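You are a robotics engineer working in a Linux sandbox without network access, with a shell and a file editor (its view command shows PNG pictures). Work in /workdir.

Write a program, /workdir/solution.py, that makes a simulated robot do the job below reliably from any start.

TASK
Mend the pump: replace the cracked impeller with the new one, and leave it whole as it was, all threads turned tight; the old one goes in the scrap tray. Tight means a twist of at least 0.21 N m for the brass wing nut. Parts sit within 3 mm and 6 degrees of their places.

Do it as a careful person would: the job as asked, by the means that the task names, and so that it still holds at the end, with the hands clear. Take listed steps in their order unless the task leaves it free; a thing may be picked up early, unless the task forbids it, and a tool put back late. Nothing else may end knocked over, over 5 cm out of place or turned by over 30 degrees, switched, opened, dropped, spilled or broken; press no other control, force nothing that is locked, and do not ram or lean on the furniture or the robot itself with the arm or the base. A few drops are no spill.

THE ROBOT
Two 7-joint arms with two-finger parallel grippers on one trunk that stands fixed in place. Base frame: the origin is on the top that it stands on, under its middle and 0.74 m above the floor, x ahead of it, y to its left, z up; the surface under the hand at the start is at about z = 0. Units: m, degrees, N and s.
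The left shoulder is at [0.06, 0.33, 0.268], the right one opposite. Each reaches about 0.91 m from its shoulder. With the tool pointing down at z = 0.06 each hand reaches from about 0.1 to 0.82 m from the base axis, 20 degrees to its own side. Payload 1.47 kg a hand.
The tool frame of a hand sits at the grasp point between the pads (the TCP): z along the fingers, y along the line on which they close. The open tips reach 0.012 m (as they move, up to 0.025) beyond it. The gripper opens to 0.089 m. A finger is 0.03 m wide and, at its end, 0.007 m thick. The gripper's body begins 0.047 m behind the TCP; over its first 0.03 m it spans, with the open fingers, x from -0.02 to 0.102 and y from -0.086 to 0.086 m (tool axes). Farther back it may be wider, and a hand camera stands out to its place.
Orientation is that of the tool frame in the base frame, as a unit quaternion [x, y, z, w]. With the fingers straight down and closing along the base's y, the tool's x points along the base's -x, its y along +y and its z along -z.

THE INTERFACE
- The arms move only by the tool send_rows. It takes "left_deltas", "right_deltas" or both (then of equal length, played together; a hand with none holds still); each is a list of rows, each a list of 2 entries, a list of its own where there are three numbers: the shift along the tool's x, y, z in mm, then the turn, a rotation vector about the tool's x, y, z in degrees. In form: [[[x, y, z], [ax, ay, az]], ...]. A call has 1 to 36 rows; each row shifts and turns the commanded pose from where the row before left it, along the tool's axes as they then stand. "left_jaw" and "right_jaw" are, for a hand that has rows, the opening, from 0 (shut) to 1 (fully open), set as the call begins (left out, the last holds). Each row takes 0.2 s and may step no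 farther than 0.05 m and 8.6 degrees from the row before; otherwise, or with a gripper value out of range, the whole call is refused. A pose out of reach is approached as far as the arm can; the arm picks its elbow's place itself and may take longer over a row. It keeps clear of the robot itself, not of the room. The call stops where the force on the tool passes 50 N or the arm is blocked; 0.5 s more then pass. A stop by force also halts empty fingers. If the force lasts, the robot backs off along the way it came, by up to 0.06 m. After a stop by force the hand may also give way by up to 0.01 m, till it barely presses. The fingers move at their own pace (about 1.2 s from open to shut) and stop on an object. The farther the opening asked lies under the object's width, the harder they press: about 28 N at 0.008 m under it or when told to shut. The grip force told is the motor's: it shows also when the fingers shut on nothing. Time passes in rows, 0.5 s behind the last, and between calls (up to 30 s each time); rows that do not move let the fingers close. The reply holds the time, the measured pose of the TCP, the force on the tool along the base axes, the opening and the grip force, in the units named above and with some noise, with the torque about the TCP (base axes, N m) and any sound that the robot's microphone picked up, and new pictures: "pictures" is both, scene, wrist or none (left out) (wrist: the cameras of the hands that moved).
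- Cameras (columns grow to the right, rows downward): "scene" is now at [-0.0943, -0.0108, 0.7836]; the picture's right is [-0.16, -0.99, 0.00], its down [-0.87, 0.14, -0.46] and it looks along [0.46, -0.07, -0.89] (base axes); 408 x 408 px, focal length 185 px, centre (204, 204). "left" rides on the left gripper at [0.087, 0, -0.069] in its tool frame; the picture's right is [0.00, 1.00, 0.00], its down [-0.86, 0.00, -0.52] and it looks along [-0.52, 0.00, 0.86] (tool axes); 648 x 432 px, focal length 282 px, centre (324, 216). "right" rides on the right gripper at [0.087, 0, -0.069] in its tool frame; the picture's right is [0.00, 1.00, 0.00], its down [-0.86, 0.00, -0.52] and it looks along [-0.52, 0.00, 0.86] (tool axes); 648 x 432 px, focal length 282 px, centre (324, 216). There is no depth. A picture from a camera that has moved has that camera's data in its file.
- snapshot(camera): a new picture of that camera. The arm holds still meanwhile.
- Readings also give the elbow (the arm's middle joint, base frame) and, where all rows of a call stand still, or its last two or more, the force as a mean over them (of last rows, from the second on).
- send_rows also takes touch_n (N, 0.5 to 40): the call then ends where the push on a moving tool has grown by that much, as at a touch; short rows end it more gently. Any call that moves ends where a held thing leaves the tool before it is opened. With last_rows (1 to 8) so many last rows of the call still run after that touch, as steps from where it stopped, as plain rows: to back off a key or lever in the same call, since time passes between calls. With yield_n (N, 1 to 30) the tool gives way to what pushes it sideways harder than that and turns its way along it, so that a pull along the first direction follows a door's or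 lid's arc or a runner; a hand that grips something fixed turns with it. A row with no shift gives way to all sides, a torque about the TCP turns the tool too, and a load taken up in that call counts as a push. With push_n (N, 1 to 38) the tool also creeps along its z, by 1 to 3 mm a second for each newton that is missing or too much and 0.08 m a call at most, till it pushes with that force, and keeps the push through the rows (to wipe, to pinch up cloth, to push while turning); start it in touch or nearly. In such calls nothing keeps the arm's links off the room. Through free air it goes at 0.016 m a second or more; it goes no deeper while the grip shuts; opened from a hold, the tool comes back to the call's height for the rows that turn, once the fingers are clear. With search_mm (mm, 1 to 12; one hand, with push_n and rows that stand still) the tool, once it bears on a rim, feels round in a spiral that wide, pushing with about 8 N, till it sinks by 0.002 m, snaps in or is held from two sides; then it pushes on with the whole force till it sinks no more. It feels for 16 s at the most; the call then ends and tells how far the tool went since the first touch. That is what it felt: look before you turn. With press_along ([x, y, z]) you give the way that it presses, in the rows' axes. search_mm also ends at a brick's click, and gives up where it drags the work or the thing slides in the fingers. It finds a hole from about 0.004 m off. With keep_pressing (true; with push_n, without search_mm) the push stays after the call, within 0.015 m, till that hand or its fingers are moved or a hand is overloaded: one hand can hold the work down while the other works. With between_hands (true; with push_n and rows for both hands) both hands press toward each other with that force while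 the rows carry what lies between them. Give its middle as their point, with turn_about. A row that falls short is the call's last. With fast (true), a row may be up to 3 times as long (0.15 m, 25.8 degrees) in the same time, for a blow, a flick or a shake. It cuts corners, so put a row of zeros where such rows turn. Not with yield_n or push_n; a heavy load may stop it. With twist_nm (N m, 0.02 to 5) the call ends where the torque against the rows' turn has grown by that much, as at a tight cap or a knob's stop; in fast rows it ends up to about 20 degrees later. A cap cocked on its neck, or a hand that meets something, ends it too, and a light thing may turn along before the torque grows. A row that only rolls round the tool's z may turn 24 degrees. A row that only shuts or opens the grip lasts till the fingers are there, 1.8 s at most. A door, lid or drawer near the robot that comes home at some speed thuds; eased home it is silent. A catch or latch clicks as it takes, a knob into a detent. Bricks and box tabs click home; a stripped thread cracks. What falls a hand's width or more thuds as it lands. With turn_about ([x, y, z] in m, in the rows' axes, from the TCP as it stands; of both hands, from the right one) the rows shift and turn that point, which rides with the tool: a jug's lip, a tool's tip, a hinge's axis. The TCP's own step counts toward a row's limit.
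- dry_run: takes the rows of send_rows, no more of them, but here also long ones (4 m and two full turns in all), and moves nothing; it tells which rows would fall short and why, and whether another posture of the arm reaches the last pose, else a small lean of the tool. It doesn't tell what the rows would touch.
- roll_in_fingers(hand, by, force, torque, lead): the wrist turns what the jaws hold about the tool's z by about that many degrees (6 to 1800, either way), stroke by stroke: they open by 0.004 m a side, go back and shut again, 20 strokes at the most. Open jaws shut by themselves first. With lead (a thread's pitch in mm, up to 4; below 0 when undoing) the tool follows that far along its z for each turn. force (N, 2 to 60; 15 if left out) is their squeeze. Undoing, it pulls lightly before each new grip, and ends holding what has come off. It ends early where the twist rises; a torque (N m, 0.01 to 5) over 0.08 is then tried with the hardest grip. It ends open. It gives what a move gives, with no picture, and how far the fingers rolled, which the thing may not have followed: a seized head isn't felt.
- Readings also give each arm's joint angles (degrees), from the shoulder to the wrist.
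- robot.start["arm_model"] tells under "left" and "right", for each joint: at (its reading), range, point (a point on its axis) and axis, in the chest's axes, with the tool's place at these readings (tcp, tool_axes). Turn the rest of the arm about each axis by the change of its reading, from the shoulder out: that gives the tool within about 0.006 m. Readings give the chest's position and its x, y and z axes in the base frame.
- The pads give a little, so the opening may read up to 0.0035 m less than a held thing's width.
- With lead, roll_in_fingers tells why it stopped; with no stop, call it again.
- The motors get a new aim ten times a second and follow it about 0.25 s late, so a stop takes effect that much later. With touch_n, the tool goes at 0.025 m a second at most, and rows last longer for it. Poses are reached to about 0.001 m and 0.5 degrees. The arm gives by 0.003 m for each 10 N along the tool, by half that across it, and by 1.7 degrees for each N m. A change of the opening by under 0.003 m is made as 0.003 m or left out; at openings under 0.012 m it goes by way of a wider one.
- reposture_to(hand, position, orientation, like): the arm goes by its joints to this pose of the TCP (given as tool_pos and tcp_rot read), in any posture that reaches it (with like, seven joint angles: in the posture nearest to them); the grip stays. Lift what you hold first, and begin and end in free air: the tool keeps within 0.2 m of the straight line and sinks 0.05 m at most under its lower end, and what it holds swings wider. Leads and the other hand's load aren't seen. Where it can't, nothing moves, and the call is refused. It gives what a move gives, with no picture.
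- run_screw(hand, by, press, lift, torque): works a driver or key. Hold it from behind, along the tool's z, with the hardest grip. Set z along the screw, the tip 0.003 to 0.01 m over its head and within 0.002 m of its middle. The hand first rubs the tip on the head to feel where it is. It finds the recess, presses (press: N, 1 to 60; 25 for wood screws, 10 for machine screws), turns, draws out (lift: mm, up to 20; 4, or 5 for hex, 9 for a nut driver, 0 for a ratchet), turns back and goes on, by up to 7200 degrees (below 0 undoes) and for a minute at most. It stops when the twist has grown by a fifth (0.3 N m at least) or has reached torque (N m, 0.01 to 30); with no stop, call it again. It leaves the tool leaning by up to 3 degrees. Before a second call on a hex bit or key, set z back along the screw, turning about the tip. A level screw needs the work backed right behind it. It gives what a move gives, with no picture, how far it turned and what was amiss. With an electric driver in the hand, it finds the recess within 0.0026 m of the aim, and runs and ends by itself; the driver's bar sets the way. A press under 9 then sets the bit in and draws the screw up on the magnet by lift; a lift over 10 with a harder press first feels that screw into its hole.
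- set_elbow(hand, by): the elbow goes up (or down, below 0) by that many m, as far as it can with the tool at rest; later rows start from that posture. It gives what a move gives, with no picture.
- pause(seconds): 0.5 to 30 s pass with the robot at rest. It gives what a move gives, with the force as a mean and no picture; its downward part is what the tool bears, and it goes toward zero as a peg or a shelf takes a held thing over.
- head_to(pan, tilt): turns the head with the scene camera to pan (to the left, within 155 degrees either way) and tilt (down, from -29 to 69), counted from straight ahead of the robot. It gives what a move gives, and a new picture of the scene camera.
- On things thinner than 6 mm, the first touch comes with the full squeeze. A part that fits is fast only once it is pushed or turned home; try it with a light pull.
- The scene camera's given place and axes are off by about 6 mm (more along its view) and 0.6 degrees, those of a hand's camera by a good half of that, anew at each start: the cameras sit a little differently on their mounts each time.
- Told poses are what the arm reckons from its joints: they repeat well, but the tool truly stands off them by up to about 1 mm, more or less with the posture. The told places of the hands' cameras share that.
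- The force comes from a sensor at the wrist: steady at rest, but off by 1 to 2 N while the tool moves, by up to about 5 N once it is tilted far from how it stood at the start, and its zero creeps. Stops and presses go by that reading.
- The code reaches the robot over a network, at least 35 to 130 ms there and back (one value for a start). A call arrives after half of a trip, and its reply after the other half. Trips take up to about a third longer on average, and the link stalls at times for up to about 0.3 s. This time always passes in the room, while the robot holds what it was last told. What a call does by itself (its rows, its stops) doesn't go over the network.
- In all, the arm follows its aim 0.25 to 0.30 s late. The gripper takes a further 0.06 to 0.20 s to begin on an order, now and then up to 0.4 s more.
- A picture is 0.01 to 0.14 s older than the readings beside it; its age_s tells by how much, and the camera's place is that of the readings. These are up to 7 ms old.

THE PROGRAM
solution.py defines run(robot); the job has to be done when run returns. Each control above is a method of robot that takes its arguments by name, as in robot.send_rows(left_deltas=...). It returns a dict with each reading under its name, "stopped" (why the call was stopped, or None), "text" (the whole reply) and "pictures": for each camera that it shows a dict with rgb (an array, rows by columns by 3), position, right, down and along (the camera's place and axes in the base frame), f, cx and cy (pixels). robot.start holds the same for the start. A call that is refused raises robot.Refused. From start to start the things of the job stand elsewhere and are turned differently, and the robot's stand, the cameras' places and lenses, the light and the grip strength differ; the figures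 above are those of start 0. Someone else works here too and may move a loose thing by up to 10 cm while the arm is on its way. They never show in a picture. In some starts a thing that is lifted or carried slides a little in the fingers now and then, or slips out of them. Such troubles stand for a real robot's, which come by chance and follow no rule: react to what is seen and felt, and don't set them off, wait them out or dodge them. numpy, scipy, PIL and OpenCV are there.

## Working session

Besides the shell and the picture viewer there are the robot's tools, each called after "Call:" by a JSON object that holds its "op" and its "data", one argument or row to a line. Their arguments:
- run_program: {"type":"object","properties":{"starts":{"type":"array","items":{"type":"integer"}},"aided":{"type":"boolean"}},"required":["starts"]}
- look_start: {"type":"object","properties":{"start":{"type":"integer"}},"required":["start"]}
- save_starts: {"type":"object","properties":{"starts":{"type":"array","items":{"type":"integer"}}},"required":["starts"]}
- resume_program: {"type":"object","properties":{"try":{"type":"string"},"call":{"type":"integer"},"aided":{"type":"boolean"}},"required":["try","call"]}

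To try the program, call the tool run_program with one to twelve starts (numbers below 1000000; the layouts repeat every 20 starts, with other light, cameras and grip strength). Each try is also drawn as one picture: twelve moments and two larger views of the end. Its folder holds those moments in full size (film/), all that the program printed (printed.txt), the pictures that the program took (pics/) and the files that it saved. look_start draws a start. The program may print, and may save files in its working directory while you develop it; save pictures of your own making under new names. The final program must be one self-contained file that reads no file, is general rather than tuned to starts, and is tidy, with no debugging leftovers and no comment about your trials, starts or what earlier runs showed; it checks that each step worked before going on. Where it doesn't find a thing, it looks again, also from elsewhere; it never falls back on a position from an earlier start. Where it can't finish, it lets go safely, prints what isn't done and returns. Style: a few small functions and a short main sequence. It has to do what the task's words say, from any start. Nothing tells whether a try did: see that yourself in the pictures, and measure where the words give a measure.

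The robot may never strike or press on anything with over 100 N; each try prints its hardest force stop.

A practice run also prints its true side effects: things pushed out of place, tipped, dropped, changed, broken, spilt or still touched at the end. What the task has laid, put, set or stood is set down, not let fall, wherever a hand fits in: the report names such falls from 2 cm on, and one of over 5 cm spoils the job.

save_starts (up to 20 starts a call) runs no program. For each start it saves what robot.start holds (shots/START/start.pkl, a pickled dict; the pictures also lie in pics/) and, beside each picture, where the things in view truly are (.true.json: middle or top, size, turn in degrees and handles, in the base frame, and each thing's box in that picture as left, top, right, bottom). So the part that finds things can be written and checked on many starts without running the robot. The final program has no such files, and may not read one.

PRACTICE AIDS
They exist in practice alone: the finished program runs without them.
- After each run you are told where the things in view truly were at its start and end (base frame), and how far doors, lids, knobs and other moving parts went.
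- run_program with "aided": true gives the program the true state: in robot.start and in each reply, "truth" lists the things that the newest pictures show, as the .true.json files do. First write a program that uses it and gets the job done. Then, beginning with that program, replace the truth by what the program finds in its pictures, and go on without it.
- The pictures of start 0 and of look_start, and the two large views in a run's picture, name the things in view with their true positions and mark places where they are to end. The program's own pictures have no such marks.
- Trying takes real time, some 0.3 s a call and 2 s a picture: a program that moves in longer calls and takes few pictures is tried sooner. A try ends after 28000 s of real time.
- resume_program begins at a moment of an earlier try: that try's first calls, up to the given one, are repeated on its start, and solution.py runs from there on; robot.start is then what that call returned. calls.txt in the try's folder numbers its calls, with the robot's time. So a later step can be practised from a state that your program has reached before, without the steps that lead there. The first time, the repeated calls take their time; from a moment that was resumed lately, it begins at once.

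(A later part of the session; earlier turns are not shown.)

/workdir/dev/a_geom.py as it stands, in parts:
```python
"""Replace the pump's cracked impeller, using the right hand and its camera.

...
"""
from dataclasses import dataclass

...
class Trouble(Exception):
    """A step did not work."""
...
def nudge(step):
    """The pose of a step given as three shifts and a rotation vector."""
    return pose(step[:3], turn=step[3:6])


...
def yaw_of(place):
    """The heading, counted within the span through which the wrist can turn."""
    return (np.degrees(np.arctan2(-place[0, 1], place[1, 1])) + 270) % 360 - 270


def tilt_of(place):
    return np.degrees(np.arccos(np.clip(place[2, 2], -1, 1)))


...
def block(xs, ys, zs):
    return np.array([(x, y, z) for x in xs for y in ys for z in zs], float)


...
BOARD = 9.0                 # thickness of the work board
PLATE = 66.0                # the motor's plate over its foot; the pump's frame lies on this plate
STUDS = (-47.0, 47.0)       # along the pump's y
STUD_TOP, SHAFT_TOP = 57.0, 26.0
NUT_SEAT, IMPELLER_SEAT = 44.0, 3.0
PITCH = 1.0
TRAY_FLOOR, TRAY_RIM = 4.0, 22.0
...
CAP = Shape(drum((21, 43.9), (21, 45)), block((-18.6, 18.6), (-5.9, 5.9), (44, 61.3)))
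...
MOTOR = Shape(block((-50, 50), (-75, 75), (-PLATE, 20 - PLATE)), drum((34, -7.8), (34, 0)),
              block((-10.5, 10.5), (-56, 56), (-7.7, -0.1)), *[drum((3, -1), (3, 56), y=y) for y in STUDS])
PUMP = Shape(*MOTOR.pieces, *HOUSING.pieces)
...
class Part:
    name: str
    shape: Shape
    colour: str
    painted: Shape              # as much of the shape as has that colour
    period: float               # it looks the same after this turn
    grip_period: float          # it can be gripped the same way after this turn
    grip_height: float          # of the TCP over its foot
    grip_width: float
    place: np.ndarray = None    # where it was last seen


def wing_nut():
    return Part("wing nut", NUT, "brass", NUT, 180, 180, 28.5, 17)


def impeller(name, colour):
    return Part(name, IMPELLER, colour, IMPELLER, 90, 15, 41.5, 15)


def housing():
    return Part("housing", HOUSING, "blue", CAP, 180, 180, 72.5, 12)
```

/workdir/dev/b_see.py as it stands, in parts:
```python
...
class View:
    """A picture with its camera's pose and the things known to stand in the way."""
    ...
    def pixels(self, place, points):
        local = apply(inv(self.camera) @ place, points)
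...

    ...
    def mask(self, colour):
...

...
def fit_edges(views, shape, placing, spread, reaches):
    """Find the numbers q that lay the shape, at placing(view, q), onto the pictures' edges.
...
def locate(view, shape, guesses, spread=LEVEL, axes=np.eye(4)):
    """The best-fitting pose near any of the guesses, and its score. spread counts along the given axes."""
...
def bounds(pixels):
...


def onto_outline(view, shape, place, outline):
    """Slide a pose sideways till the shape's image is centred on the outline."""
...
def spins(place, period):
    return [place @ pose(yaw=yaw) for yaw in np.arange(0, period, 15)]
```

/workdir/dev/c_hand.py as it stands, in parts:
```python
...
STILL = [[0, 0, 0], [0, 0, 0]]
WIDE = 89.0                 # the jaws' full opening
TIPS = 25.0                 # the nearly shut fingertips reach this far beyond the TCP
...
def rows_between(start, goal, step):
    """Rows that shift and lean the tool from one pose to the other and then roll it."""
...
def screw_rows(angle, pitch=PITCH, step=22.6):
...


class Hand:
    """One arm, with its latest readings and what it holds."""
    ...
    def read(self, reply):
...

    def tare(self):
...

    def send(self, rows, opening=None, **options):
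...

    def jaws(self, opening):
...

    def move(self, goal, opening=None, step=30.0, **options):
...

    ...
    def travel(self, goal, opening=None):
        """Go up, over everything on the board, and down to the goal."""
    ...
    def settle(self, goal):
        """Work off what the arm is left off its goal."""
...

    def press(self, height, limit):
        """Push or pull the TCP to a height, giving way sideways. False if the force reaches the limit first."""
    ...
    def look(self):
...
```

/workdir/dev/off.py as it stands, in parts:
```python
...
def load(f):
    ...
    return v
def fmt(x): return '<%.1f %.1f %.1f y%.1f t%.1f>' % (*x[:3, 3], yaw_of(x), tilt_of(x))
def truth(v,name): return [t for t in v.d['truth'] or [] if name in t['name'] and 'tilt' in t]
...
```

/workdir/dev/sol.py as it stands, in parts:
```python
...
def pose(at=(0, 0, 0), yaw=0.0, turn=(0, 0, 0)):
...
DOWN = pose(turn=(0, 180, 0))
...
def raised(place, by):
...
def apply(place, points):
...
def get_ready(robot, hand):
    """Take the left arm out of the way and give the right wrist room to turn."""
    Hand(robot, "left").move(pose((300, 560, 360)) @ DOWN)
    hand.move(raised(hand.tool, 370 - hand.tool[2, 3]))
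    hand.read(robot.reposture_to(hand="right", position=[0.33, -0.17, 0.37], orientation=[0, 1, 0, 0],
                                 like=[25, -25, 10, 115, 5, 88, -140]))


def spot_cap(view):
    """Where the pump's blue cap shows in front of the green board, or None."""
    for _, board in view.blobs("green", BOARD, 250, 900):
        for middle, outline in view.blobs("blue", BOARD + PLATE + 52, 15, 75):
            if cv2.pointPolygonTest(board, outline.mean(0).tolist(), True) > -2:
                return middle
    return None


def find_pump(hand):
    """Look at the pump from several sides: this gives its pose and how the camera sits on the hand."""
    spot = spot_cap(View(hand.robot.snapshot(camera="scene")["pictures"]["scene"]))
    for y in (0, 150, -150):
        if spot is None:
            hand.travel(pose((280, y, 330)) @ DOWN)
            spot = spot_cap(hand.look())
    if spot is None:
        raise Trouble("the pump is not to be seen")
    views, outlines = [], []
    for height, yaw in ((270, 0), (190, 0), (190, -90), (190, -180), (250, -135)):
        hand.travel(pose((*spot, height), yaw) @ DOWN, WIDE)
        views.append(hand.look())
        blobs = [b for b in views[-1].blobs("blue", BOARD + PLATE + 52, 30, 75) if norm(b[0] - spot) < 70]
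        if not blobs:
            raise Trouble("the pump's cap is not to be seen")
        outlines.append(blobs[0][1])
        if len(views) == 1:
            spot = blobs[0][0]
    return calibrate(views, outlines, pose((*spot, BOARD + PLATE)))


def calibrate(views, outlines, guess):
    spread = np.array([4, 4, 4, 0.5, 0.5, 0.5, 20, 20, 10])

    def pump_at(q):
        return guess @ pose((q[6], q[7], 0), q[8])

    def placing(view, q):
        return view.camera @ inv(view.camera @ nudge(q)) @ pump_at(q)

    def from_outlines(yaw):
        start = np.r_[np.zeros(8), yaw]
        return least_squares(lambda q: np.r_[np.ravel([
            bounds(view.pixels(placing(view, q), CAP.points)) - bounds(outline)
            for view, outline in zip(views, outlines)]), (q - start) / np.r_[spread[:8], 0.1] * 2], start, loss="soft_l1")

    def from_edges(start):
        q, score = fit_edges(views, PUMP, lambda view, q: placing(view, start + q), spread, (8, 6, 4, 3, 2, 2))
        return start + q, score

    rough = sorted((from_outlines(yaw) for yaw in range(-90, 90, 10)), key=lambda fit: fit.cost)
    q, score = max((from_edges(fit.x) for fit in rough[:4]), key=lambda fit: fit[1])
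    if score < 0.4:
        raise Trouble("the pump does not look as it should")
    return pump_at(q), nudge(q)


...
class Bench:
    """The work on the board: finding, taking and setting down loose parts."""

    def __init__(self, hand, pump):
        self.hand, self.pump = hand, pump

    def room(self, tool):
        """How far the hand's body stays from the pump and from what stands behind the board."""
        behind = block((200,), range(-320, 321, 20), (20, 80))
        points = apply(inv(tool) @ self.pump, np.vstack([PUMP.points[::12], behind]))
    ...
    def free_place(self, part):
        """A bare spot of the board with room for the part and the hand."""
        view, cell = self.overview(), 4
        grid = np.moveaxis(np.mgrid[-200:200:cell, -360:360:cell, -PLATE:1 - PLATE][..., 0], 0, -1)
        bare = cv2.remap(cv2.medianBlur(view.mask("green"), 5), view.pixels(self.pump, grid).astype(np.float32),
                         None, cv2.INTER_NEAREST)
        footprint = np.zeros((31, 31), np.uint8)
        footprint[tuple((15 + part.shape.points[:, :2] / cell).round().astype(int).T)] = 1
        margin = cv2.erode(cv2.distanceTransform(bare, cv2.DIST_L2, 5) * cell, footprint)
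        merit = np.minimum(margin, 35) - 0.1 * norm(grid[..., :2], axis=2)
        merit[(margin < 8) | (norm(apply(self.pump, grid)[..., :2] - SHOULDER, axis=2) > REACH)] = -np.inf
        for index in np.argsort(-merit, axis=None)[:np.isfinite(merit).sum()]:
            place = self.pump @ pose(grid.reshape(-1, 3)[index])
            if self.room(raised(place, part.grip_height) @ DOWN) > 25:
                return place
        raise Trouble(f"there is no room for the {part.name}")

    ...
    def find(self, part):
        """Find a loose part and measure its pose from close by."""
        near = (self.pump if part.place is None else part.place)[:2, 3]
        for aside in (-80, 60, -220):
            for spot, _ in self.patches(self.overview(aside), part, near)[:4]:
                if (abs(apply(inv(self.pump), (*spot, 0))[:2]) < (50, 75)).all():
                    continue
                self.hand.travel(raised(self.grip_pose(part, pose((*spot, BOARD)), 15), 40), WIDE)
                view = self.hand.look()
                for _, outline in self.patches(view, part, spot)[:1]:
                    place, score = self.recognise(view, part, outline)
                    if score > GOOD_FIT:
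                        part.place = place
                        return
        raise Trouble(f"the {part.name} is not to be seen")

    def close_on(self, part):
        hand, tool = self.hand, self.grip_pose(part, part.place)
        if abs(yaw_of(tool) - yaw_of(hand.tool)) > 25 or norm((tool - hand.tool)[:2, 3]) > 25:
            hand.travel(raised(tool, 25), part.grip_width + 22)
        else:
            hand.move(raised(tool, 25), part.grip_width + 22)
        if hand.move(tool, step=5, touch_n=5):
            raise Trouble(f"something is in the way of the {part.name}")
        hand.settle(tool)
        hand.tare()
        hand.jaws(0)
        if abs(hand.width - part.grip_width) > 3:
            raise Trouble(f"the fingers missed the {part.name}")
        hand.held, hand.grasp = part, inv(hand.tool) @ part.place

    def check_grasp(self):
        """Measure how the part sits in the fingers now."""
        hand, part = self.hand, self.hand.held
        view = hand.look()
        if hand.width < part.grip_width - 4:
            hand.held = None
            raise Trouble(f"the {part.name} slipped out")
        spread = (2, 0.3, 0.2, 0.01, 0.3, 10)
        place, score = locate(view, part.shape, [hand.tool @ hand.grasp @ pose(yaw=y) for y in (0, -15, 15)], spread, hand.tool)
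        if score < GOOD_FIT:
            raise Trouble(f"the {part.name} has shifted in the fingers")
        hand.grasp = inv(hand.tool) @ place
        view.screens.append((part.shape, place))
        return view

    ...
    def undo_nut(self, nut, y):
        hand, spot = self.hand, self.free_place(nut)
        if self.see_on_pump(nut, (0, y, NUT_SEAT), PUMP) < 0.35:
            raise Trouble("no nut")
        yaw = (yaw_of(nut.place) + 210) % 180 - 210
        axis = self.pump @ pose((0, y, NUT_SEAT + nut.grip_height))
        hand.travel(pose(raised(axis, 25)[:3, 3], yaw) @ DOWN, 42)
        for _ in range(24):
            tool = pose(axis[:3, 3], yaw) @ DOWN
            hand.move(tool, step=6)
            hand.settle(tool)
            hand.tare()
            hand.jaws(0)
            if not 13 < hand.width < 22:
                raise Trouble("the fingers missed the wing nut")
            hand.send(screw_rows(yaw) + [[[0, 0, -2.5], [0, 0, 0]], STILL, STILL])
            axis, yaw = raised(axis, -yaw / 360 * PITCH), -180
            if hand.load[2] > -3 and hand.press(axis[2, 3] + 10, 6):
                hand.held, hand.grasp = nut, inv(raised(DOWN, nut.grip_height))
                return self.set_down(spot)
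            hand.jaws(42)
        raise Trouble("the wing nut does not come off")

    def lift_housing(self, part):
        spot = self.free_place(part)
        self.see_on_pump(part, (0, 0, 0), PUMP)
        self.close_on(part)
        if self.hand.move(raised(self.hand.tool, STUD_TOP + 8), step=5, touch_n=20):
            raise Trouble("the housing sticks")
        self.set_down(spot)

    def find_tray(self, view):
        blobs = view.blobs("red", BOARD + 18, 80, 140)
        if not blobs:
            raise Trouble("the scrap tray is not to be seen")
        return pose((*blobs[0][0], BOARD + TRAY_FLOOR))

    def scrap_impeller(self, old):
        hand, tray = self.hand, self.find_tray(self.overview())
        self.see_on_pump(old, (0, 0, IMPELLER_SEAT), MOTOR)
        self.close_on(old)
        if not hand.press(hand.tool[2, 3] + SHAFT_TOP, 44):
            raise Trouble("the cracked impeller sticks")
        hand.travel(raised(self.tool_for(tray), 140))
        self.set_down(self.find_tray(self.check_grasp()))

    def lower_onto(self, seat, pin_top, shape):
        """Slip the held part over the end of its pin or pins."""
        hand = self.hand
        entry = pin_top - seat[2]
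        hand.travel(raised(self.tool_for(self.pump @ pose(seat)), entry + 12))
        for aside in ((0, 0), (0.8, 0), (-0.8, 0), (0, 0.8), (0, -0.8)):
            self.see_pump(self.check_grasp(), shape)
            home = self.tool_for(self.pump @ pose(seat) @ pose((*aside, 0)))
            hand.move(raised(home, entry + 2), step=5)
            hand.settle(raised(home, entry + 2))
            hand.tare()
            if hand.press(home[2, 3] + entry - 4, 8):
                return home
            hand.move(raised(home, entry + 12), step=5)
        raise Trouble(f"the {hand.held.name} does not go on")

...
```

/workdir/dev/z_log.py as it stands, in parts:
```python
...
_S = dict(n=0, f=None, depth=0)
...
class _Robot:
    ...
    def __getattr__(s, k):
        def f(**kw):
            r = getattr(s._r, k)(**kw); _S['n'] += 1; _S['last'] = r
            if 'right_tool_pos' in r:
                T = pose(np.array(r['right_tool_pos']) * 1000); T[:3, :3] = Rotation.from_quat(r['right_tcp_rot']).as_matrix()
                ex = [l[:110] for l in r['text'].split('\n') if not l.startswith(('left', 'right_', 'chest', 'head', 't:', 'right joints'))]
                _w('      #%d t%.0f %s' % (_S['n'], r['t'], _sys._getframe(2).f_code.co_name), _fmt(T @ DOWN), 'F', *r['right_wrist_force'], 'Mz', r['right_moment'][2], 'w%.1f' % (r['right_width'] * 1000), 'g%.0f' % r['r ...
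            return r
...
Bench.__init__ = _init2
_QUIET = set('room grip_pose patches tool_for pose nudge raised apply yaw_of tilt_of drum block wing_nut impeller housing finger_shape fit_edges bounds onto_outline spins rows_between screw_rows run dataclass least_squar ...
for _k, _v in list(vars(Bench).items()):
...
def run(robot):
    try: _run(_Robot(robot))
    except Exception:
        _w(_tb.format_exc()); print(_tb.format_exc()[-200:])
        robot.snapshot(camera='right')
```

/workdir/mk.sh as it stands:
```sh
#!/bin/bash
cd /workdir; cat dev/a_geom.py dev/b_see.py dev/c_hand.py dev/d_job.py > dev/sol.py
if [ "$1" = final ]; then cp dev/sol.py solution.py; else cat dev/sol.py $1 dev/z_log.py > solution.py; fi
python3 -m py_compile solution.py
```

View /workdir/a.png

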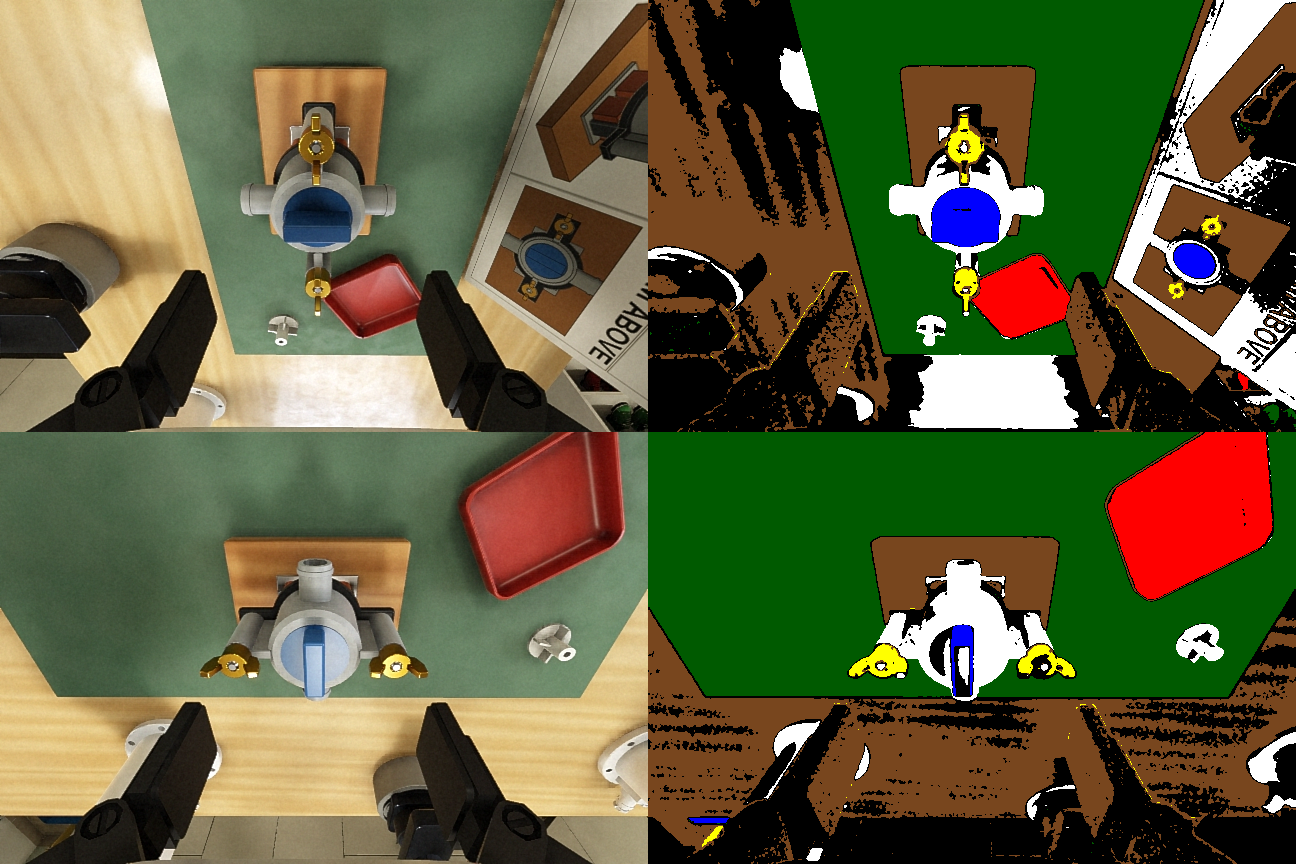

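```bash
cd /workdir && grep -n -i 'reach' runs/009_start19/log.txt | cut -c1-330 | head -8; grep -rn -i 'dry_run' runs/*/printed.txt runs/*/calls.txt | head -3; cat > /tmp/a.py <<'E'
import sys; sys.path.insert(0,'/workdir/dev')
from off import *
v=load('/workdir/runs/009_start4/v0012.pkl')
hsv=cv2.cvtColor(cv2.GaussianBlur(v.rgb/255,(0,0),0.8),cv2.COLOR_RGB2HSV)
for n,(x,y) in dict(capL=(290,222),capR=(335,222),bar=(314,230),grey=(314,180),grey2=(355,222),nut=(385,232),nut2=(400,228),imp=(545,205)).items(): print(n,v.rgb[y,x],hsv[y,x])
import pickle
s=pickle.load(open('/workdir/shots/0/start.pkl','rb'))
for j in s['arm_model']['right']['joints'] if 'joints' in s['arm_model']['right'] else s['arm_model']['right'].items(): print(j)
E
python3 /tmp/a.py
```

```text
35:      #23 t35 move <174.7 -212.0 60.7 y-6.8 t0.1> F 0.2 0.3 0.1 Mz 0.0 w36.4 g0 right hand out of reach, approached as far as the arm can: row 4 (row 4: joint 2, 4 at its end (1 is at the sh
37:      #25 t37 shift <175.2 -210.9 55.5 y-6.8 t0.8> F 0.2 0.3 0.0 Mz 0.0 w36.4 g0 right hand out of reach, approached as far as the arm can: row 1 (row 1: joint 2, 4 at its end (1 is at the sh
59:      #42 t59 move <176.5 -211.1 51.7 y-6.5 t0.8> F 0.2 0.5 -0.1 Mz 0.0 w14.4 g28 right hand out of reach, approached as far as the arm can: row 13 (row 13: joint 2, 4 at its end (1 is at the 
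runs/005_start0/calls.txt:196:196 296.6 s dry_run
runs/006_start0/calls.txt:196:196 296.6 s dry_run
runs/007_start0/calls.txt:196:196 296.6 s dry_run
capL [133. 155. 176.] [210.44   0.24   0.69]
capR [193. 201. 211.] [211.92   0.08   0.83]
bar [182. 201. 223.] [211.89   0.18   0.88]
grey [170. 169. 158.] [54.83  0.07  0.66]
grey2 [185. 181. 171.] [44.54  0.07  0.73]
nut [206. 185.  94.] [51.74  0.51  0.79]
nut2 [254. 223.  87.] [49.12  0.65  0.98]
imp [152. 145. 127.] [44.38  0.17  0.57]
('at', [72.5, -14.77, -41.61, 117.91, -10.12, 73.51, -145.24])
('range', [[-175.0, 175.0], [-116.0, 118.0], [-175.0, 175.0], [-3.0, 181.0], [-175.0, 175.0], [-95.0, 178.0], [-175.0, 175.0]])
('point', [[0.06, -0.33, 0.0], [0.06, -0.33, 0.0], [0.0375, -0.4013, 0.2833], [0.0822, -0.3755, 0.2934], [0.3776, -0.1872, 0.2692], [0.3776, -0.1872, 0.2692], [0.44, -0.1438, 0.1722]])
('axis', [[0.0, 0.0, 1.0], [-0.9537, 0.3007, 0.0], [-0.0767, -0.2432, 0.9669], [-0.52, 0.8372, 0.1694], [0.7877, 0.5467, -0.2841], [-0.5699, 0.8217, 0.0009], [-0.0008, 0.0006, -1.0]])
('slides', [False, False, False, False, False, False, False])
('tcp', [0.4398, -0.1437, 0.0224])
('tool_axes', [[-1.0, 0.0003, 0.0008], [0.0003, 1.0, 0.0006], [-0.0008, 0.0006, -1.0]])
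```

```bash
cd /workdir && cat > dev/x2.py <<'E'

def run(robot):
    hand = Hand(robot, "right")
    print(robot.start["right_joint angles"], robot.start["right_elbow"])
    print([l for l in robot.start["text"].split("\n") if "reach" in l])
    goal = pose((173.5, -213, 50), -7) @ DOWN
    hand.move(raised(goal, 130))
    print(_S['last']["right_joint angles"])
    for yaw in (0, -45, -90, -135, -180):
        g = pose(goal[:3, 3], yaw) @ DOWN
        r = robot._r.dry_run(right_deltas=rows_between(hand.tool, raised(g, 130), 48) + rows_between(raised(g, 130), g, 48))
        print(yaw, {k: str(v)[:300] for k, v in r.items()})
E
./mk.sh dev/x2.py
```

```text
(no output)
```

Call:
{"op": "resume_program", "data": {
  "try": "009_start19",
  "call": 23,
  "aided": true
}}

```text
start 19: the program ran to its end; ended at 37 s after 6 calls; force stops 0; side effects: none; picture: runs/010_start19/film.png
truly, at the start (base frame, m): new impeller middle [0.173, -0.213, 0.023], turned -21.0 degrees; pump housing middle [0.295, -0.02, 0.106], turned -90.0 degrees; brass wing nut middle [0.295, 0.027, 0.129], turned -90.0 degrees; brass wing nut middle [0.295, -0.067, 0.129], turned -90.0 degrees; scrap tray top [0.275, -0.261, 0.013], turned 2.0 degrees; drain pump leaflet middle [0.565, -0.02, 0.133], turned -90.0 degrees; pump motor middle [0.295, -0.02, 0.071], turned -90.0 degrees; green work board middle [0.315, -0.02, 0.005], turned -90.0 degrees; scrap tray middle [0.275, -0.261, 0.02], turned 2.0 degrees
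truly, at the end (base frame, m): new impeller middle [0.173, -0.213, 0.023], turned -21.0 degrees; pump housing middle [0.295, -0.02, 0.106], turned -90.0 degrees; brass wing nut middle [0.295, 0.027, 0.129], turned -90.0 degrees; brass wing nut middle [0.295, -0.067, 0.129], turned -90.0 degrees; scrap tray top [0.275, -0.261, 0.013], turned 2.0 degrees; scrap tray middle [0.275, -0.261, 0.02], turned 2.0 degrees; pump motor middle [0.295, -0.02, 0.071], turned -90.0 degrees; green work board middle [0.315, -0.02, 0.005], turned -90.0 degrees; yellow t-shirt middle [0.274, 0.514, 0.032], its own corners (two of the hem, then the upper outer ends) [[0.185, 0.506, 0.002], [0.259, 0.519, 0.001], [0.318, 0.416, 0.001], [0.215, 0.59, 0.001]], the middle of its top edge [0.361, 0.491, 0.002], 22% lying open; drain pump leaflet middle [0.565, -0.02, 0.133], turned -90.0 degrees
 last pose)', 'truth': "[{'name': 'new impeller', 'centre': [0.173, -0.213, 0.023], 'size': [0.04, 0.04, 0.028], 'yaw': -21.0, 'tilt': 0, 'foot_top_z': [0.009, 0.037]}, {'name': 'pump housing', 'centre': [0.295, -0.02, 0.106], 'size': [0.112, 0.1, 0.062], 'yaw': -90.0, 'tilt': 0, 'foot_top_z': [0.075, 0.137]}, {'name': 'br", 'pictures': '{}'}
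-90 {'stopped': 'None', 'text': 'right hand would fall short: row 8 (row 8: joint 2, 4 at its end (1 is at the shoulder); short by 0.01 m and 0.0 degrees; another posture of the arm reaches the last pose)', 'right hand would fall short': 'row 8 (row 8: joint 2, 4 at its end (1 is at the shoulder); short by 0.01 m and 0.0 degrees; another posture of the arm reaches the last pose)', 'truth': "[{'name': 'new impeller', 'centre': [0.173, -0.213, 0.023], 'size': [0.04, 0.04, 0.028], 'yaw': -21.0, 'tilt': 0, 'foot_top_z': [0.009, 0.037]}, {'name': 'pump housing', 'centre': [0.295, -0.02, 0.106], 'size': [0.112, 0.1, 0.062], 'yaw': -90.0, 'tilt': 0, 'foot_top_z': [0.075, 0.137]}, {'name': 'br", 'pictures': '{}'}
-135 {'stopped': 'None', 'text': 'right hand would fall short: row 10 (row 10: joint 2, 4 at its end (1 is at the shoulder); short by 0.01 m and 0.0 degrees; another posture of the arm reaches the last pose)', 'right hand would fall short': 'row 10 (row 10: joint 2, 4 at its end (1 is at the shoulder); short by 0.01 m and 0.0 degrees; another posture of the arm reaches the last pose)', 'truth': "[{'name': 'new impeller', 'centre': [0.173, -0.213, 0.023], 'size': [0.04, 0.04, 0.028], 'yaw': -21.0, 'tilt': 0, 'foot_top_z': [0.009, 0.037]}, {'name': 'pump housing', 'centre': [0.295, -0.02, 0.106], 'size': [0.112, 0.1, 0.062], 'yaw': -90.0, 'tilt': 0, 'foot_top_z': [0.075, 0.137]}, {'name': 'br", 'pictures': '{}'}
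-180 {'stopped': 'None', 'text': 'right hand would fall short: row 12 (row 12: joint 2, 4 at its end (1 is at the shoulder); short by 0.01 m and 0.0 degrees; another posture of the arm reaches the last pose)', 'right hand would fall short': 'row 12 (row 12: joint 2, 4 at its end (1 is at the shoulder); short by 0.01 m and 0.0 degrees; another posture of the arm reaches the last pose)', 'truth': "[{'name': 'new impeller', 'centre': [0.173, -0.213, 0.023], 'size': [0.04, 0.04, 0.028], 'yaw': -21.0, 'tilt': 0, 'foot_top_z': [0.009, 0.037]}, {'name': 'pump housing', 'centre': [0.295, -0.02, 0.106], 'size': [0.112, 0.1, 0.062], 'yaw': -90.0, 'tilt': 0, 'foot_top_z': [0.075, 0.137]}, {'name': 'br", 'pictures': '{}'}
```

```bash
cd /workdir && head -4 runs/010_start19/printed.txt | cut -c1-420
```

```text
[92.0, -115.6, -81.1, 181.3, -80.4, 115.4, -79.8] [0.121, -0.5961, 0.1491]
['right hand out of reach, approached as far as the arm can: row 4 (row 4: joint 2, 4 at its end (1 is at the shoulder); short by 0.005 m and 0.0 degrees)']
[107.9, -97.7, -40.2, 166.9, -42.1, 107.6, -74.1]
0 {'stopped': 'None', 'text': 'right hand would fall short: row 5 (row 5: joint 2, 4 at its end (1 is at the shoulder); short by 0.01 m and 0.0 degrees; another posture of the arm reaches the last pose)', 'right hand would fall short': 'row 5 (row 5: joint 2, 4 at its end (1 is at the shoulder); short by 0.01 m and 0.0 degrees; another posture of the arm reaches the last pose)', 'truth': "[{'name': 'new impeller', 'c
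```

```bash
cd /workdir && cat > dev/kin.py <<'E'
import sys; sys.path.insert(0,'/workdir/dev')
from off import *
s=pickle.load(open('/workdir/shots/0/start.pkl','rb'))
M=s['arm_model']['right']
at=np.array(M['at']);rng=np.array(M['range']);P=np.array(M['point'])*1000+(0,0,267.9);A=np.array(M['axis'])
T0=pose(np.array(M['tcp'])*1000+(0,0,267.9));T0[:3,:3]=np.array(M['tool_axes']).T
def fk(q,pts=False):
    T=np.eye(4);out=[]
    for i in range(7):
        out.append(apply(T,P[i]))
        T=T@pose(P[i],turn=A[i]*(q[i]-at[i]))@pose(-P[i])
    return (T@T0,np.array(out)) if pts else T@T0
def ik(goal,q0,w=0.001):
    def f(q):
        D=inv(goal)@fk(q); return np.r_[D[:3,3],Rotation.from_matrix(D[:3,:3]).as_rotvec(degrees=True)*3,(q-q0)*w]
    r=least_squares(f,np.clip(q0,rng[:,0]+1,rng[:,1]-1),bounds=rng.T); return r.x,norm(r.fun[:6])
if __name__=='__main__':
    print(fk([92.0, -115.6, -81.1, 181.3, -80.4, 115.4, -79.8],1))
    for q4 in (120,150,160,170,175,181):
        T,p=fk([0,0,0,q4,0,0,0],1); print(q4,norm(p[4]-p[0]))
    print(fk([0]*7,1))
    g=pose((173,-213,50))@DOWN
    r=np.random.default_rng(0)
    for k in range(14):
        q,e=ik(g,np.array([25,-25,10,115,5,88,-140.])+(r.normal(size=7)*40 if k else 0)); print(q.round(),round(e,2),fk(q,1)[1][3].round())
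E
python3 dev/kin.py
```

```text
(array([[  -0.99,    0.12,   -0.  ,  174.38],
       [   0.12,    0.99,   -0.  , -212.02],
       [   0.  ,   -0.  ,   -1.  ,   60.24],
       [   0.  ,    0.  ,    0.  ,    1.  ]]), array([[  60.  , -330.  ,  267.9 ],
       [  60.  , -330.  ,  267.9 ],
       [  69.2 , -594.05,  141.24],
       [ 121.24, -595.84,  148.61],
       [ 179.39, -287.89,  307.03],
       [ 179.39, -287.89,  307.03],
       [ 174.67, -212.01,  210.04]]))
120 431.44304366071646
150 293.00386612331863
160 242.49378136160314
170 190.81008789388144
175 164.84799782581248
181 134.00073249553895
(array([[  -1.  ,   -0.  ,   -0.  ,  -41.11],
       [   0.  ,   -1.  ,   -0.  , -330.02],
       [  -0.  ,   -0.  ,    1.  , 1150.23],
       [   0.  ,    0.  ,    0.  ,    1.  ]]), array([[  60.  , -330.  ,  267.9 ],
       [  60.  , -330.  ,  267.9 ],
       [  59.93, -329.98,  560.9 ],
       [ 112.52, -329.92,  560.97],
       [  35.02, -329.99,  903.45],
       [  35.02, -329.99,  903.45],
       [ -41.03, -329.99, 1000.43]]))
[   5.  -86.   74.  181.   72.   86. -175.] 7.82 [-234. -306.  305.]
[  92. -116.  -86.  181.  -84.  117.  -87.] 3.81 [ 122. -593.  143.]
[  92. -116.  -86.  181.  -84.  117.  -87.] 3.81 [ 122. -593.  143.]
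[   5.  -86.   74.  181.   72.   86. -175.] 7.82 [-234. -306.  305.]
[   5.  -86.   74.  181.   72.   86. -175.] 7.82 [-234. -306.  305.]
[   5.  -86.   74.  181.   72.   86. -175.] 7.82 [-234. -306.  305.]
[  92. -116.  -86.  181.  -84.  117.  -87.] 3.81 [ 122. -593.  143.]
[  92. -116.  -86.  181.  -84.  117.  -87.] 3.81 [ 122. -593.  143.]
[  92. -116.  -86.  181.  -84.  117.  -87.] 3.81 [ 122. -593.  143.]
[  92. -116.  -86.  181.  -84.  117.  -87.] 3.81 [ 122. -593.  143.]
[   5.  -86.   74.  181.   72.   86. -175.] 7.82 [-234. -306.  305.]
[   5.  -86.   74.  181.   72.   86. -175.] 7.82 [-234. -306.  305.]
[   5.  -86.   74.  181.   72.   86. -175.] 7.82 [-234. -306.  305.]
[   5.  -86.   74.  181.   72.   86. -175.] 7.82 [-234. -306.  305.]
```

```bash
cd /workdir && cp dev/d_job.py dev/d_job_v1.py && python3 - <<'E'
import re
p='dev/a_geom.py'; s=open(p).read()
s=s.replace('period: float               # it looks the same after this turn','period: float               # it is as good as it was after this turn')
s=s.replace('"blue", CAP, 180, 180','"blue", CAP, 360, 180')
open(p,'w').write(s)
p='dev/b_see.py'; s=open(p).read()
s=s.replace('''    return [place @ pose(yaw=yaw) for yaw in np.arange(0, period, 15)]''','''    """The pose turned in steps to either side, by a quarter turn at most."""
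    return [place @ pose(yaw=yaw) for yaw in range(-90, 90, 15) if -period <= 2 * yaw < period]''')
open(p,'w').write(s)
E
cat > dev/d_job.py <<'E'


# ---------------------------------------------------------------- finding the pump

def get_ready(robot, hand):
    """Take the left arm out of the way and give the right wrist room to turn."""
    Hand(robot, "left").move(pose((300, 560, 360)) @ DOWN)
    hand.move(raised(hand.tool, 370 - hand.tool[2, 3]))
    hand.read(robot.reposture_to(hand="right", position=[0.33, -0.17, 0.37], orientation=[0, 1, 0, 0],
                                 like=[25, -25, 10, 115, 5, 88, -140]))


def spot_cap(view):
    """Where the pump's blue cap shows in front of the green board, or None."""
    for _, board in view.blobs("green", BOARD, 250, 900):
        for middle, outline in view.blobs("blue", BOARD + PLATE + 52, 15, 75):
            if cv2.pointPolygonTest(board, outline.mean(0).tolist(), True) > -2:
                return middle
    return None


def find_pump(hand):
    """Look at the pump from several sides: this gives its pose and how the camera sits on the hand."""
    spot = spot_cap(View(hand.robot.snapshot(camera="scene")["pictures"]["scene"]))
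    for y in (0, 150, -150):
        if spot is None:
            hand.travel(pose((280, y, 330)) @ DOWN)
            spot = spot_cap(hand.look())
    if spot is None:
        raise Trouble("the pump is not to be seen")
    views, outlines = [], []
    for aside, height, yaw in ((0, 270, 0), (-60, 190, 0), (60, 190, 0), (0, 190, -90), (-50, 190, -180),
                               (50, 250, -135)):
        hand.travel(pose((spot[0], spot[1] + aside, height), yaw) @ DOWN, WIDE)
        views.append(hand.look())
        blobs = views[-1].blobs("blue", BOARD + PLATE + 52, 30, 75)
        outlines += [(views[-1], outline) for middle, outline in blobs if norm(middle - spot) < 70][:1]
    if len(outlines) < 2:
        raise Trouble("the pump's cap is not to be seen")
    return calibrate(views, outlines, pose((*spot, BOARD + PLATE)))


def calibrate(views, outlines, guess):
    spread = np.array([4, 4, 4, 0.5, 0.5, 0.5, 20, 20, 10])

    def pump_at(q):
        return guess @ pose((q[6], q[7], 0), q[8])

    def placing(view, q):
        return view.camera @ inv(view.camera @ nudge(q)) @ pump_at(q)

    def from_outlines(yaw):
        start = np.r_[np.zeros(8), yaw]

        def misses(q):
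            edges = [bounds(view.pixels(placing(view, q), CAP.points)) - bounds(seen) for view, seen in outlines]
            return np.r_[np.ravel(edges), 2 * (q - start) / np.r_[spread[:8], 0.1]]

        return least_squares(misses, start, loss="soft_l1")

    def from_edges(start):
        q, score = fit_edges(views, PUMP, lambda view, q: placing(view, start + q), spread, (8, 6, 4, 3, 2, 2))
        return start + q, score

    rough = sorted((from_outlines(yaw) for yaw in range(-90, 90, 10)), key=lambda fit: fit.cost)
    q, score = max((from_edges(fit.x) for fit in rough[:4]), key=lambda fit: fit[1])
    if score < 0.4:
        raise Trouble("the pump does not look as it should")
    return pump_at(q), nudge(q)


# ---------------------------------------------------------------- the job

SHOULDER = np.array([60.0, -330.0])
GOOD_FIT = 0.45


class Bench:
    """The work on the board: finding, taking and setting down loose parts."""

    def __init__(self, hand, pump):
        self.hand, self.pump = hand, pump

    def room(self, tool):
        """How far the hand stays from the pump, from what stands behind the board and from its own shoulder."""
        behind = block((200,), range(-320, 321, 20), (20, 80))
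        points = apply(inv(tool) @ self.pump, np.vstack([PUMP.points[::12], behind]))
        boxes = (((41, 0, -62), (61, 86, 15)), ((30, 0, -150), (80, 70, 73)), ((0, 0, -25), (20, 60, 22)),
                 ((0, 0, 10), (15, 30, 15)))
        gaps = [norm(np.maximum(abs(points - middle) - half, 0), axis=1).min() for middle, half in boxes]
        return min(*gaps, (norm(apply(tool, (0, 0, -247))[:2] - SHOULDER) - 160) / 4)

    def overview(self, aside=-80):
        self.hand.travel(pose(self.pump[:3, 3] + (-60, aside, 200)) @ DOWN, None if self.hand.held else WIDE)
        return self.hand.look()

    def free_place(self, part):
        """A bare spot of the board with room for the part and the hand."""
        view, cell = self.overview(), 4
        grid = np.moveaxis(np.mgrid[-200:200:cell, -360:360:cell, -PLATE:1 - PLATE][..., 0], 0, -1)
        bare = cv2.remap(cv2.medianBlur(view.mask("green"), 5), view.pixels(self.pump, grid).astype(np.float32),
                         None, cv2.INTER_NEAREST)
        footprint = np.zeros((31, 31), np.uint8)
        footprint[tuple((15 + part.shape.points[:, :2] / cell).round().astype(int).T)] = 1
        margin = cv2.erode(cv2.distanceTransform(bare, cv2.DIST_L2, 5) * cell, footprint)
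        reach = norm(apply(self.pump, grid)[..., :2] - SHOULDER, axis=2)
        merit = np.minimum(margin, 55) - 0.1 * norm(grid[..., :2], axis=2)
        merit[(margin < 8) | (reach < 260) | (reach > 640)] = -np.inf
        for index in np.argsort(-merit, axis=None)[:np.isfinite(merit).sum()]:
            place = self.pump @ pose(grid.reshape(-1, 3)[index])
            if self.room(raised(place, part.grip_height) @ DOWN) > 24:
                return place
        raise Trouble(f"there is no room for the {part.name}")

    def grip_pose(self, part, place):
        """The handiest of the tool's poses that grip the part at a place."""
        tips = raised(place, part.grip_height - TIPS)
        tools = [tips @ pose((0, 0, lean / 4), yaw, (0, lean, 0)) @ raised(DOWN, TIPS)
                 for yaw in range(0, 360, part.grip_period) for lean in (0, 12, 24)]
        loose = place[2, 3] < PLATE
        return max((tool for tool in tools if -210 < yaw_of(tool) < 15),
                   key=lambda tool: loose * min(self.room(tool), 12) - abs(yaw_of(tool)) / 50 - tilt_of(tool @ DOWN) / 3)

    def sightings(self, view, part, near):
        """Poses and scores of the patches that may be the part, the nearest first."""
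        size, level = np.ptp(part.painted.points, axis=0).max(), BOARD + part.painted.points[:, 2].mean()
        patches = view.blobs(part.colour, level, 0.5 * size, 1.8 * size)
        for middle, outline in sorted(patches, key=lambda patch: norm(patch[0] - near[:2, 3]))[:8]:
            if (abs(apply(inv(self.pump), (*middle, 0))[:2]) < (185, 400)).all():
                guesses = spins(pose((*middle, BOARD), yaw_of(near)), part.period)
                yield locate(view, part.shape, [onto_outline(view, part.painted, g, outline) for g in guesses])

    def guesses(self, part):
        """Where to look for a loose part: where it was left, then wherever something like it shows."""
        if part.place is not None:
            yield part.place
        for aside in (-80, 60, -220):
            fits = self.sightings(self.overview(aside), part, self.pump if part.place is None else part.place)
            yield from (place for place, _ in sorted(fits, key=lambda fit: -fit[1])[:2])

    def find(self, part):
        """Find a loose part and measure its pose from close by."""
        for guess in self.guesses(part):
            tool = raised(self.grip_pose(part, guess), 35)
            if self.room(tool) > 3:
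                self.hand.travel(tool, 60)
                view = self.hand.look()
                fits = chain([locate(view, part.shape, [guess])], islice(self.sightings(view, part, guess), 2))
                for place, score in fits:
                    if score > GOOD_FIT and norm((place - guess)[:2, 3]) < 25:
                        part.place = place
                        return
        raise Trouble(f"the {part.name} is not to be seen")

    def close_on(self, part):
        hand, tool = self.hand, self.grip_pose(part, part.place)
        if abs(yaw_of(tool) - yaw_of(hand.tool)) > 25:
            hand.travel(raised(tool, 25))
        hand.move(raised(tool, 25), part.grip_width + 22)
        if hand.move(tool, step=5, touch_n=5):
            raise Trouble(f"something is in the way of the {part.name}")
        hand.settle(tool)
        hand.tare()
        hand.jaws(0)
        if abs(hand.width - part.grip_width) > 3:
            raise Trouble(f"the fingers missed the {part.name}")
        hand.held, hand.grasp = part, inv(hand.tool) @ part.place
        hand.look()

    def check_grasp(self):
        """Measure how the part sits in the fingers now."""
        hand, part = self.hand, self.hand.held
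        view = hand.look()
        guesses = [hand.tool @ hand.grasp @ pose(yaw=yaw) for yaw in (0, -15, 15)]
        place, score = locate(view, part.shape, guesses, (2, 0.3, 0.2, 0.01, 0.3, 10), hand.tool)
        if score < GOOD_FIT:
            guesses = [hand.tool @ pose((0, 0, z), turn=(0, lean, 0)) @ inv(hand.tool) @ guess
                       for guess in guesses for z in (-3, 3, 6) for lean in (-8, 0, 8)]
            place, score = locate(view, part.shape, guesses, (3, 0.3, 3, 0.01, 5, 10), hand.tool)
        if score < GOOD_FIT:
            raise Trouble(f"the {part.name} has shifted in the fingers")
        hand.grasp = inv(hand.tool) @ place
        view.screens.append((part.shape, place))
        return view

    def tool_for(self, place):
        """The handiest of the tool's poses that stand the held part on a place."""
        tools = [place @ pose(yaw=yaw) @ inv(self.hand.grasp) for yaw in range(0, 360, self.hand.held.period)]
        return min(tools, key=lambda tool: abs(yaw_of(tool) + 35))

    def release(self):
        hand, part = self.hand, self.hand.held
        place, hand.held = hand.tool @ hand.grasp, None
        hand.jaws(part.grip_width + 22)
        hand.move(raised(hand.tool, 35))
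        return place

    def set_down(self, place):
        hand, part = self.hand, self.hand.held
        hand.travel(raised(self.tool_for(place), 35))
        self.check_grasp()
        if not hand.move(raised(self.tool_for(place), -6), step=3, touch_n=3):
            raise Trouble(f"nothing bears the {part.name}")
        if (hand.tool @ hand.grasp - place)[2, 3] > 5:
            raise Trouble(f"something lies under the {part.name}")
        self.release()
        part.place = place

    def see_pump(self, view, shape):
        place, score = locate(view, shape, [self.pump], (1, 1, 0.01, 0.01, 0.01, 0.02))
        if score < 0.35:
            raise Trouble("the pump does not look as it should")
        self.pump = place

    def see_on_pump(self, part, seat, shape):
        self.hand.travel(raised(self.pump @ pose(seat), part.grip_height + 35) @ DOWN, 60)
        view = self.hand.look()
        self.see_pump(view, shape)
        part.place, score = locate(view, part.shape, spins(self.pump @ pose(seat), part.period), (0.1, 0.1, 0.01, 0.01, 0.01, 10))
        return score

    def undo_nut(self, nut, y):
        hand, spot = self.hand, self.free_place(nut)
        if self.see_on_pump(nut, (0, y, NUT_SEAT), PUMP) < 0.35:
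            raise Trouble("no nut")
        yaw = (yaw_of(nut.place) + 210) % 180 - 210
        axis = self.pump @ pose((0, y, NUT_SEAT + nut.grip_height))
        hand.travel(pose(raised(axis, 25)[:3, 3], yaw) @ DOWN, 42)
        for _ in range(24):
            tool = pose(axis[:3, 3], yaw) @ DOWN
            hand.move(tool, step=6)
            hand.settle(tool)
            hand.tare()
            hand.jaws(0)
            if not 13 < hand.width < 22:
                raise Trouble("the fingers missed the wing nut")
            hand.send(screw_rows(yaw) + [[[0, 0, -2.5], [0, 0, 0]], STILL, STILL])
            axis, yaw = raised(axis, -yaw / 360 * PITCH), -180
            if hand.load[2] > -3 and hand.press(axis[2, 3] + 10, 6):
                hand.held, hand.grasp = nut, inv(raised(DOWN, nut.grip_height))
                return self.set_down(spot)
            hand.jaws(42)
        raise Trouble("the wing nut does not come off")

    def lift_housing(self, part):
        spot = self.free_place(part)
        self.see_on_pump(part, (0, 0, 0), PUMP)
        self.close_on(part)
        if self.hand.move(raised(self.hand.tool, STUD_TOP + 8), step=5, touch_n=20):
            raise Trouble("the housing sticks")
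        self.set_down(spot)

    def find_tray(self, view):
        blobs = view.blobs("red", BOARD + 18, 80, 140)
        if not blobs:
            raise Trouble("the scrap tray is not to be seen")
        return pose((*blobs[0][0], BOARD + TRAY_FLOOR))

    def scrap_impeller(self, old):
        hand, tray = self.hand, self.find_tray(self.overview())
        self.see_on_pump(old, (0, 0, IMPELLER_SEAT), MOTOR)
        self.close_on(old)
        if not hand.press(hand.tool[2, 3] + SHAFT_TOP, 44):
            raise Trouble("the cracked impeller sticks")
        hand.travel(raised(self.tool_for(tray), 140))
        self.set_down(self.find_tray(self.check_grasp()))

    def lower_onto(self, seat, pin_top, shape):
        """Slip the held part over the end of its pin or pins."""
        hand = self.hand
        entry = pin_top - seat[2]
        hand.travel(raised(self.tool_for(self.pump @ pose(seat)), entry + 12))
        for aside in ((0, 0), (0.8, 0), (-0.8, 0), (0, 0.8), (0, -0.8), (1.6, 0), (-1.6, 0)):
            self.see_pump(self.check_grasp(), shape)
            home = self.tool_for(self.pump @ pose(seat) @ pose((*aside, 0)))
            hand.move(raised(home, entry + 2), step=5)
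            hand.settle(raised(home, entry + 2))
            hand.tare()
            if hand.press(home[2, 3] + entry - 4, 8):
                return home
            hand.look()
            hand.move(raised(home, entry + 12), step=5)
        raise Trouble(f"the {hand.held.name} does not go on")

    def take(self, part):
        for _ in range(3):
            self.find(part)
            try:
                return self.close_on(part)
            except Trouble:
                self.hand.jaws(part.grip_width + 22)
        raise Trouble(f"the {part.name} cannot be gripped")

    def fit_impeller(self, new):
        self.take(new)
        home = self.lower_onto((0, 0, IMPELLER_SEAT), SHAFT_TOP, MOTOR)
        self.hand.press(home[2, 3] - 2, 38)
        self.hand.look()
        self.release()
        self.see_on_pump(new, (0, 0, IMPELLER_SEAT), MOTOR)

    def fit_housing(self, part):
        self.take(part)
        home = self.lower_onto((0, 0, 0), STUD_TOP, MOTOR)
        self.hand.move(home, step=5, touch_n=5)
        self.hand.press(home[2, 3] - 2, 10)
        self.release()
        self.see_on_pump(part, (0, 0, 0), PUMP)

    def fit_nut(self, nut, y):
        hand = self.hand
        self.take(nut)
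        home = self.lower_onto((0, y, NUT_SEAT), STUD_TOP, PUMP)
        hand.press(home[2, 3], 3)
        axis = self.pump @ pose((0, y, NUT_SEAT + nut.grip_height))
        height = hand.tool[2, 3] - home[2, 3]
        for _ in range(24):
            if hand.send(screw_rows(180 + yaw_of(hand.tool)) + [STILL] * 2, twist_nm=0.15):
                for _ in range(12):
                    hand.send(screw_rows(2) + [STILL] * 3)
                    if abs(hand.load[5]) > 0.32:
                        hand.look()
                        self.release()
                        self.see_on_pump(nut, (0, y, NUT_SEAT), PUMP)
                        return
                if yaw_of(hand.tool) > -170:
                    continue
            hand.jaws(42)
            height = max(height - PITCH / 2, 0)
            tool = pose(raised(axis, height)[:3, 3], yaw_of(hand.tool) + 180) @ DOWN
            hand.move(tool)
            hand.settle(tool)
            hand.tare()
            hand.jaws(0)
        raise Trouble("the wing nut does not get tight")


def run(robot):
    hand = Hand(robot, "right")
    get_ready(robot, hand)
    pump, hand.mount = find_pump(hand)
    bench = Bench(hand, pump)
    nuts, cover = [wing_nut(), wing_nut()], housing()
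    for nut, y in zip(nuts, STUDS):
        bench.undo_nut(nut, y)
    bench.lift_housing(cover)
    bench.scrap_impeller(impeller("cracked impeller", "brown"))
    bench.fit_impeller(impeller("new impeller", "white"))
    bench.fit_housing(cover)
    for nut, y in zip(nuts, STUDS):
        bench.fit_nut(nut, y)
    bench.overview()
E
sed -i 's/^from dataclasses import dataclass$/from dataclasses import dataclass\nfrom itertools import chain, islice/' dev/a_geom.py
sed -i 's/period: float               #/period: int                 #/; s/grip_period: float          #/grip_period: int            #/' dev/a_geom.py
python3 - <<'E'
p='/workdir/dev/z_log.py'; s=open(p).read()
s=s.replace("'room grip_pose patches","'room grip_pose sightings guesses patches")
s=s.replace("""        robot.snapshot(camera='right')""","""        b = _S.get('bench')
        if b:
            b.hand.look(); b.hand.held = None
            try:
                b.hand.jaws(40)
                for a in (-80, 60): b.overview(a)
            except Exception: pass""")
s=s.replace("'g%.0f' % r['right_grasp_force'],","'g%.0f' % r['right_grasp_force'], 'e%.0f' % (r['right_elbow'][2] * 1000), 'q%.0f' % r['right_joint angles'][6],")
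open(p,'w').write(s)
E
./mk.sh; cat > /tmp/a.py <<'E'
import sys; sys.path.insert(0,'/workdir/dev')
from off import *
b=Bench(None,pose((295,-20,75)))
for p in ((173,-213),(180,-315),(230,-200),(200,-20),(295,-120)):
    t=b.grip_pose(impeller('n','white'),pose((*p,9),-21)); print(p,fmt(t@DOWN),b.room(t),apply(t,(0,0,-247)))
for f in sorted(glob.glob('/workdir/runs/009_start*/v*.pkl')):
    d=pickle.load(open(f,'rb'))
    if d['by']=='overview':
        v=load(f); b=Bench(None,d['pump']); t=time.time()
        print(f[-18:],[(fmt(p),round(s,2)) for p,s in b.sightings(v,impeller('n','white'),b.pump)],truth(v,'new imp')[0]['centre'],round(time.time()-t,1))
E
python3 /tmp/a.py | cut -c1-220 | awk 'NR<=5 || NR%4==0'
```

```text
(173, -213) <178.1 -212.2 53.0 y9.0 t12.0> 12.64838821154391 [ 228.86 -204.15  294.56]
(180, -315) <190.1 -316.1 54.3 y-6.0 t24.0> 17.512992209873588 [ 290.03 -326.56  279.98]
(230, -200) <230.0 -200.0 50.5 y-6.0 t0.0> 13.502336397581736 [ 230.  -200.   297.5]
(200, -20) <200.0 -20.0 50.5 y-6.0 t0.0> 19.4595470367801 [200.  -20.  297.5]
(295, -120) <295.0 -120.0 50.5 y-6.0 t0.0> 0.0 [ 295.  -120.   297.5]
9_start1/v0043.pkl [('<386.3 35.0 9.0 y-3.9 t0.0>', np.float64(0.39)), ('<269.4 -192.5 9.0 y14.0 t0.0>', np.float64(0.69))] [0.27, -0.192, 0.023] 0.2
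_start16/v0016.pkl [('<317.5 -298.0 9.0 y43.3 t0.0>', np.float64(0.73))] [0.32, -0.297, 0.023] 0.1
_start16/v0072.pkl [('<317.8 -297.2 9.0 y43.1 t0.0>', np.float64(0.69))] [0.32, -0.296, 0.023] 0.1
_start19/v0046.pkl [('<336.4 -52.1 9.0 y33.1 t0.0>', np.float64(0.48)), ('<176.9 -206.5 9.0 y-21.7 t0.0>', np.float64(0.62))] [0.177, -0.207, 0.023] 0.2
9_start2/v0016.pkl [('<390.9 -0.5 9.0 y31.8 t0.0>', np.float64(0.46)), ('<259.3 89.2 9.0 y3.3 t0.0>', np.float64(0.59))] [0.261, 0.09, 0.023] 0.2
9_start2/v0055.pkl [('<388.9 -1.0 9.0 y29.1 t0.0>', np.float64(0.44)), ('<272.3 156.3 9.0 y10.6 t0.0>', np.float64(0.66))] [0.275, 0.157, 0.023] 0.2
9_start8/v0044.pkl [('<175.0 -22.0 9.0 y-27.2 t0.0>', np.float64(0.78))] [0.179, -0.023, 0.023] 0.1
```

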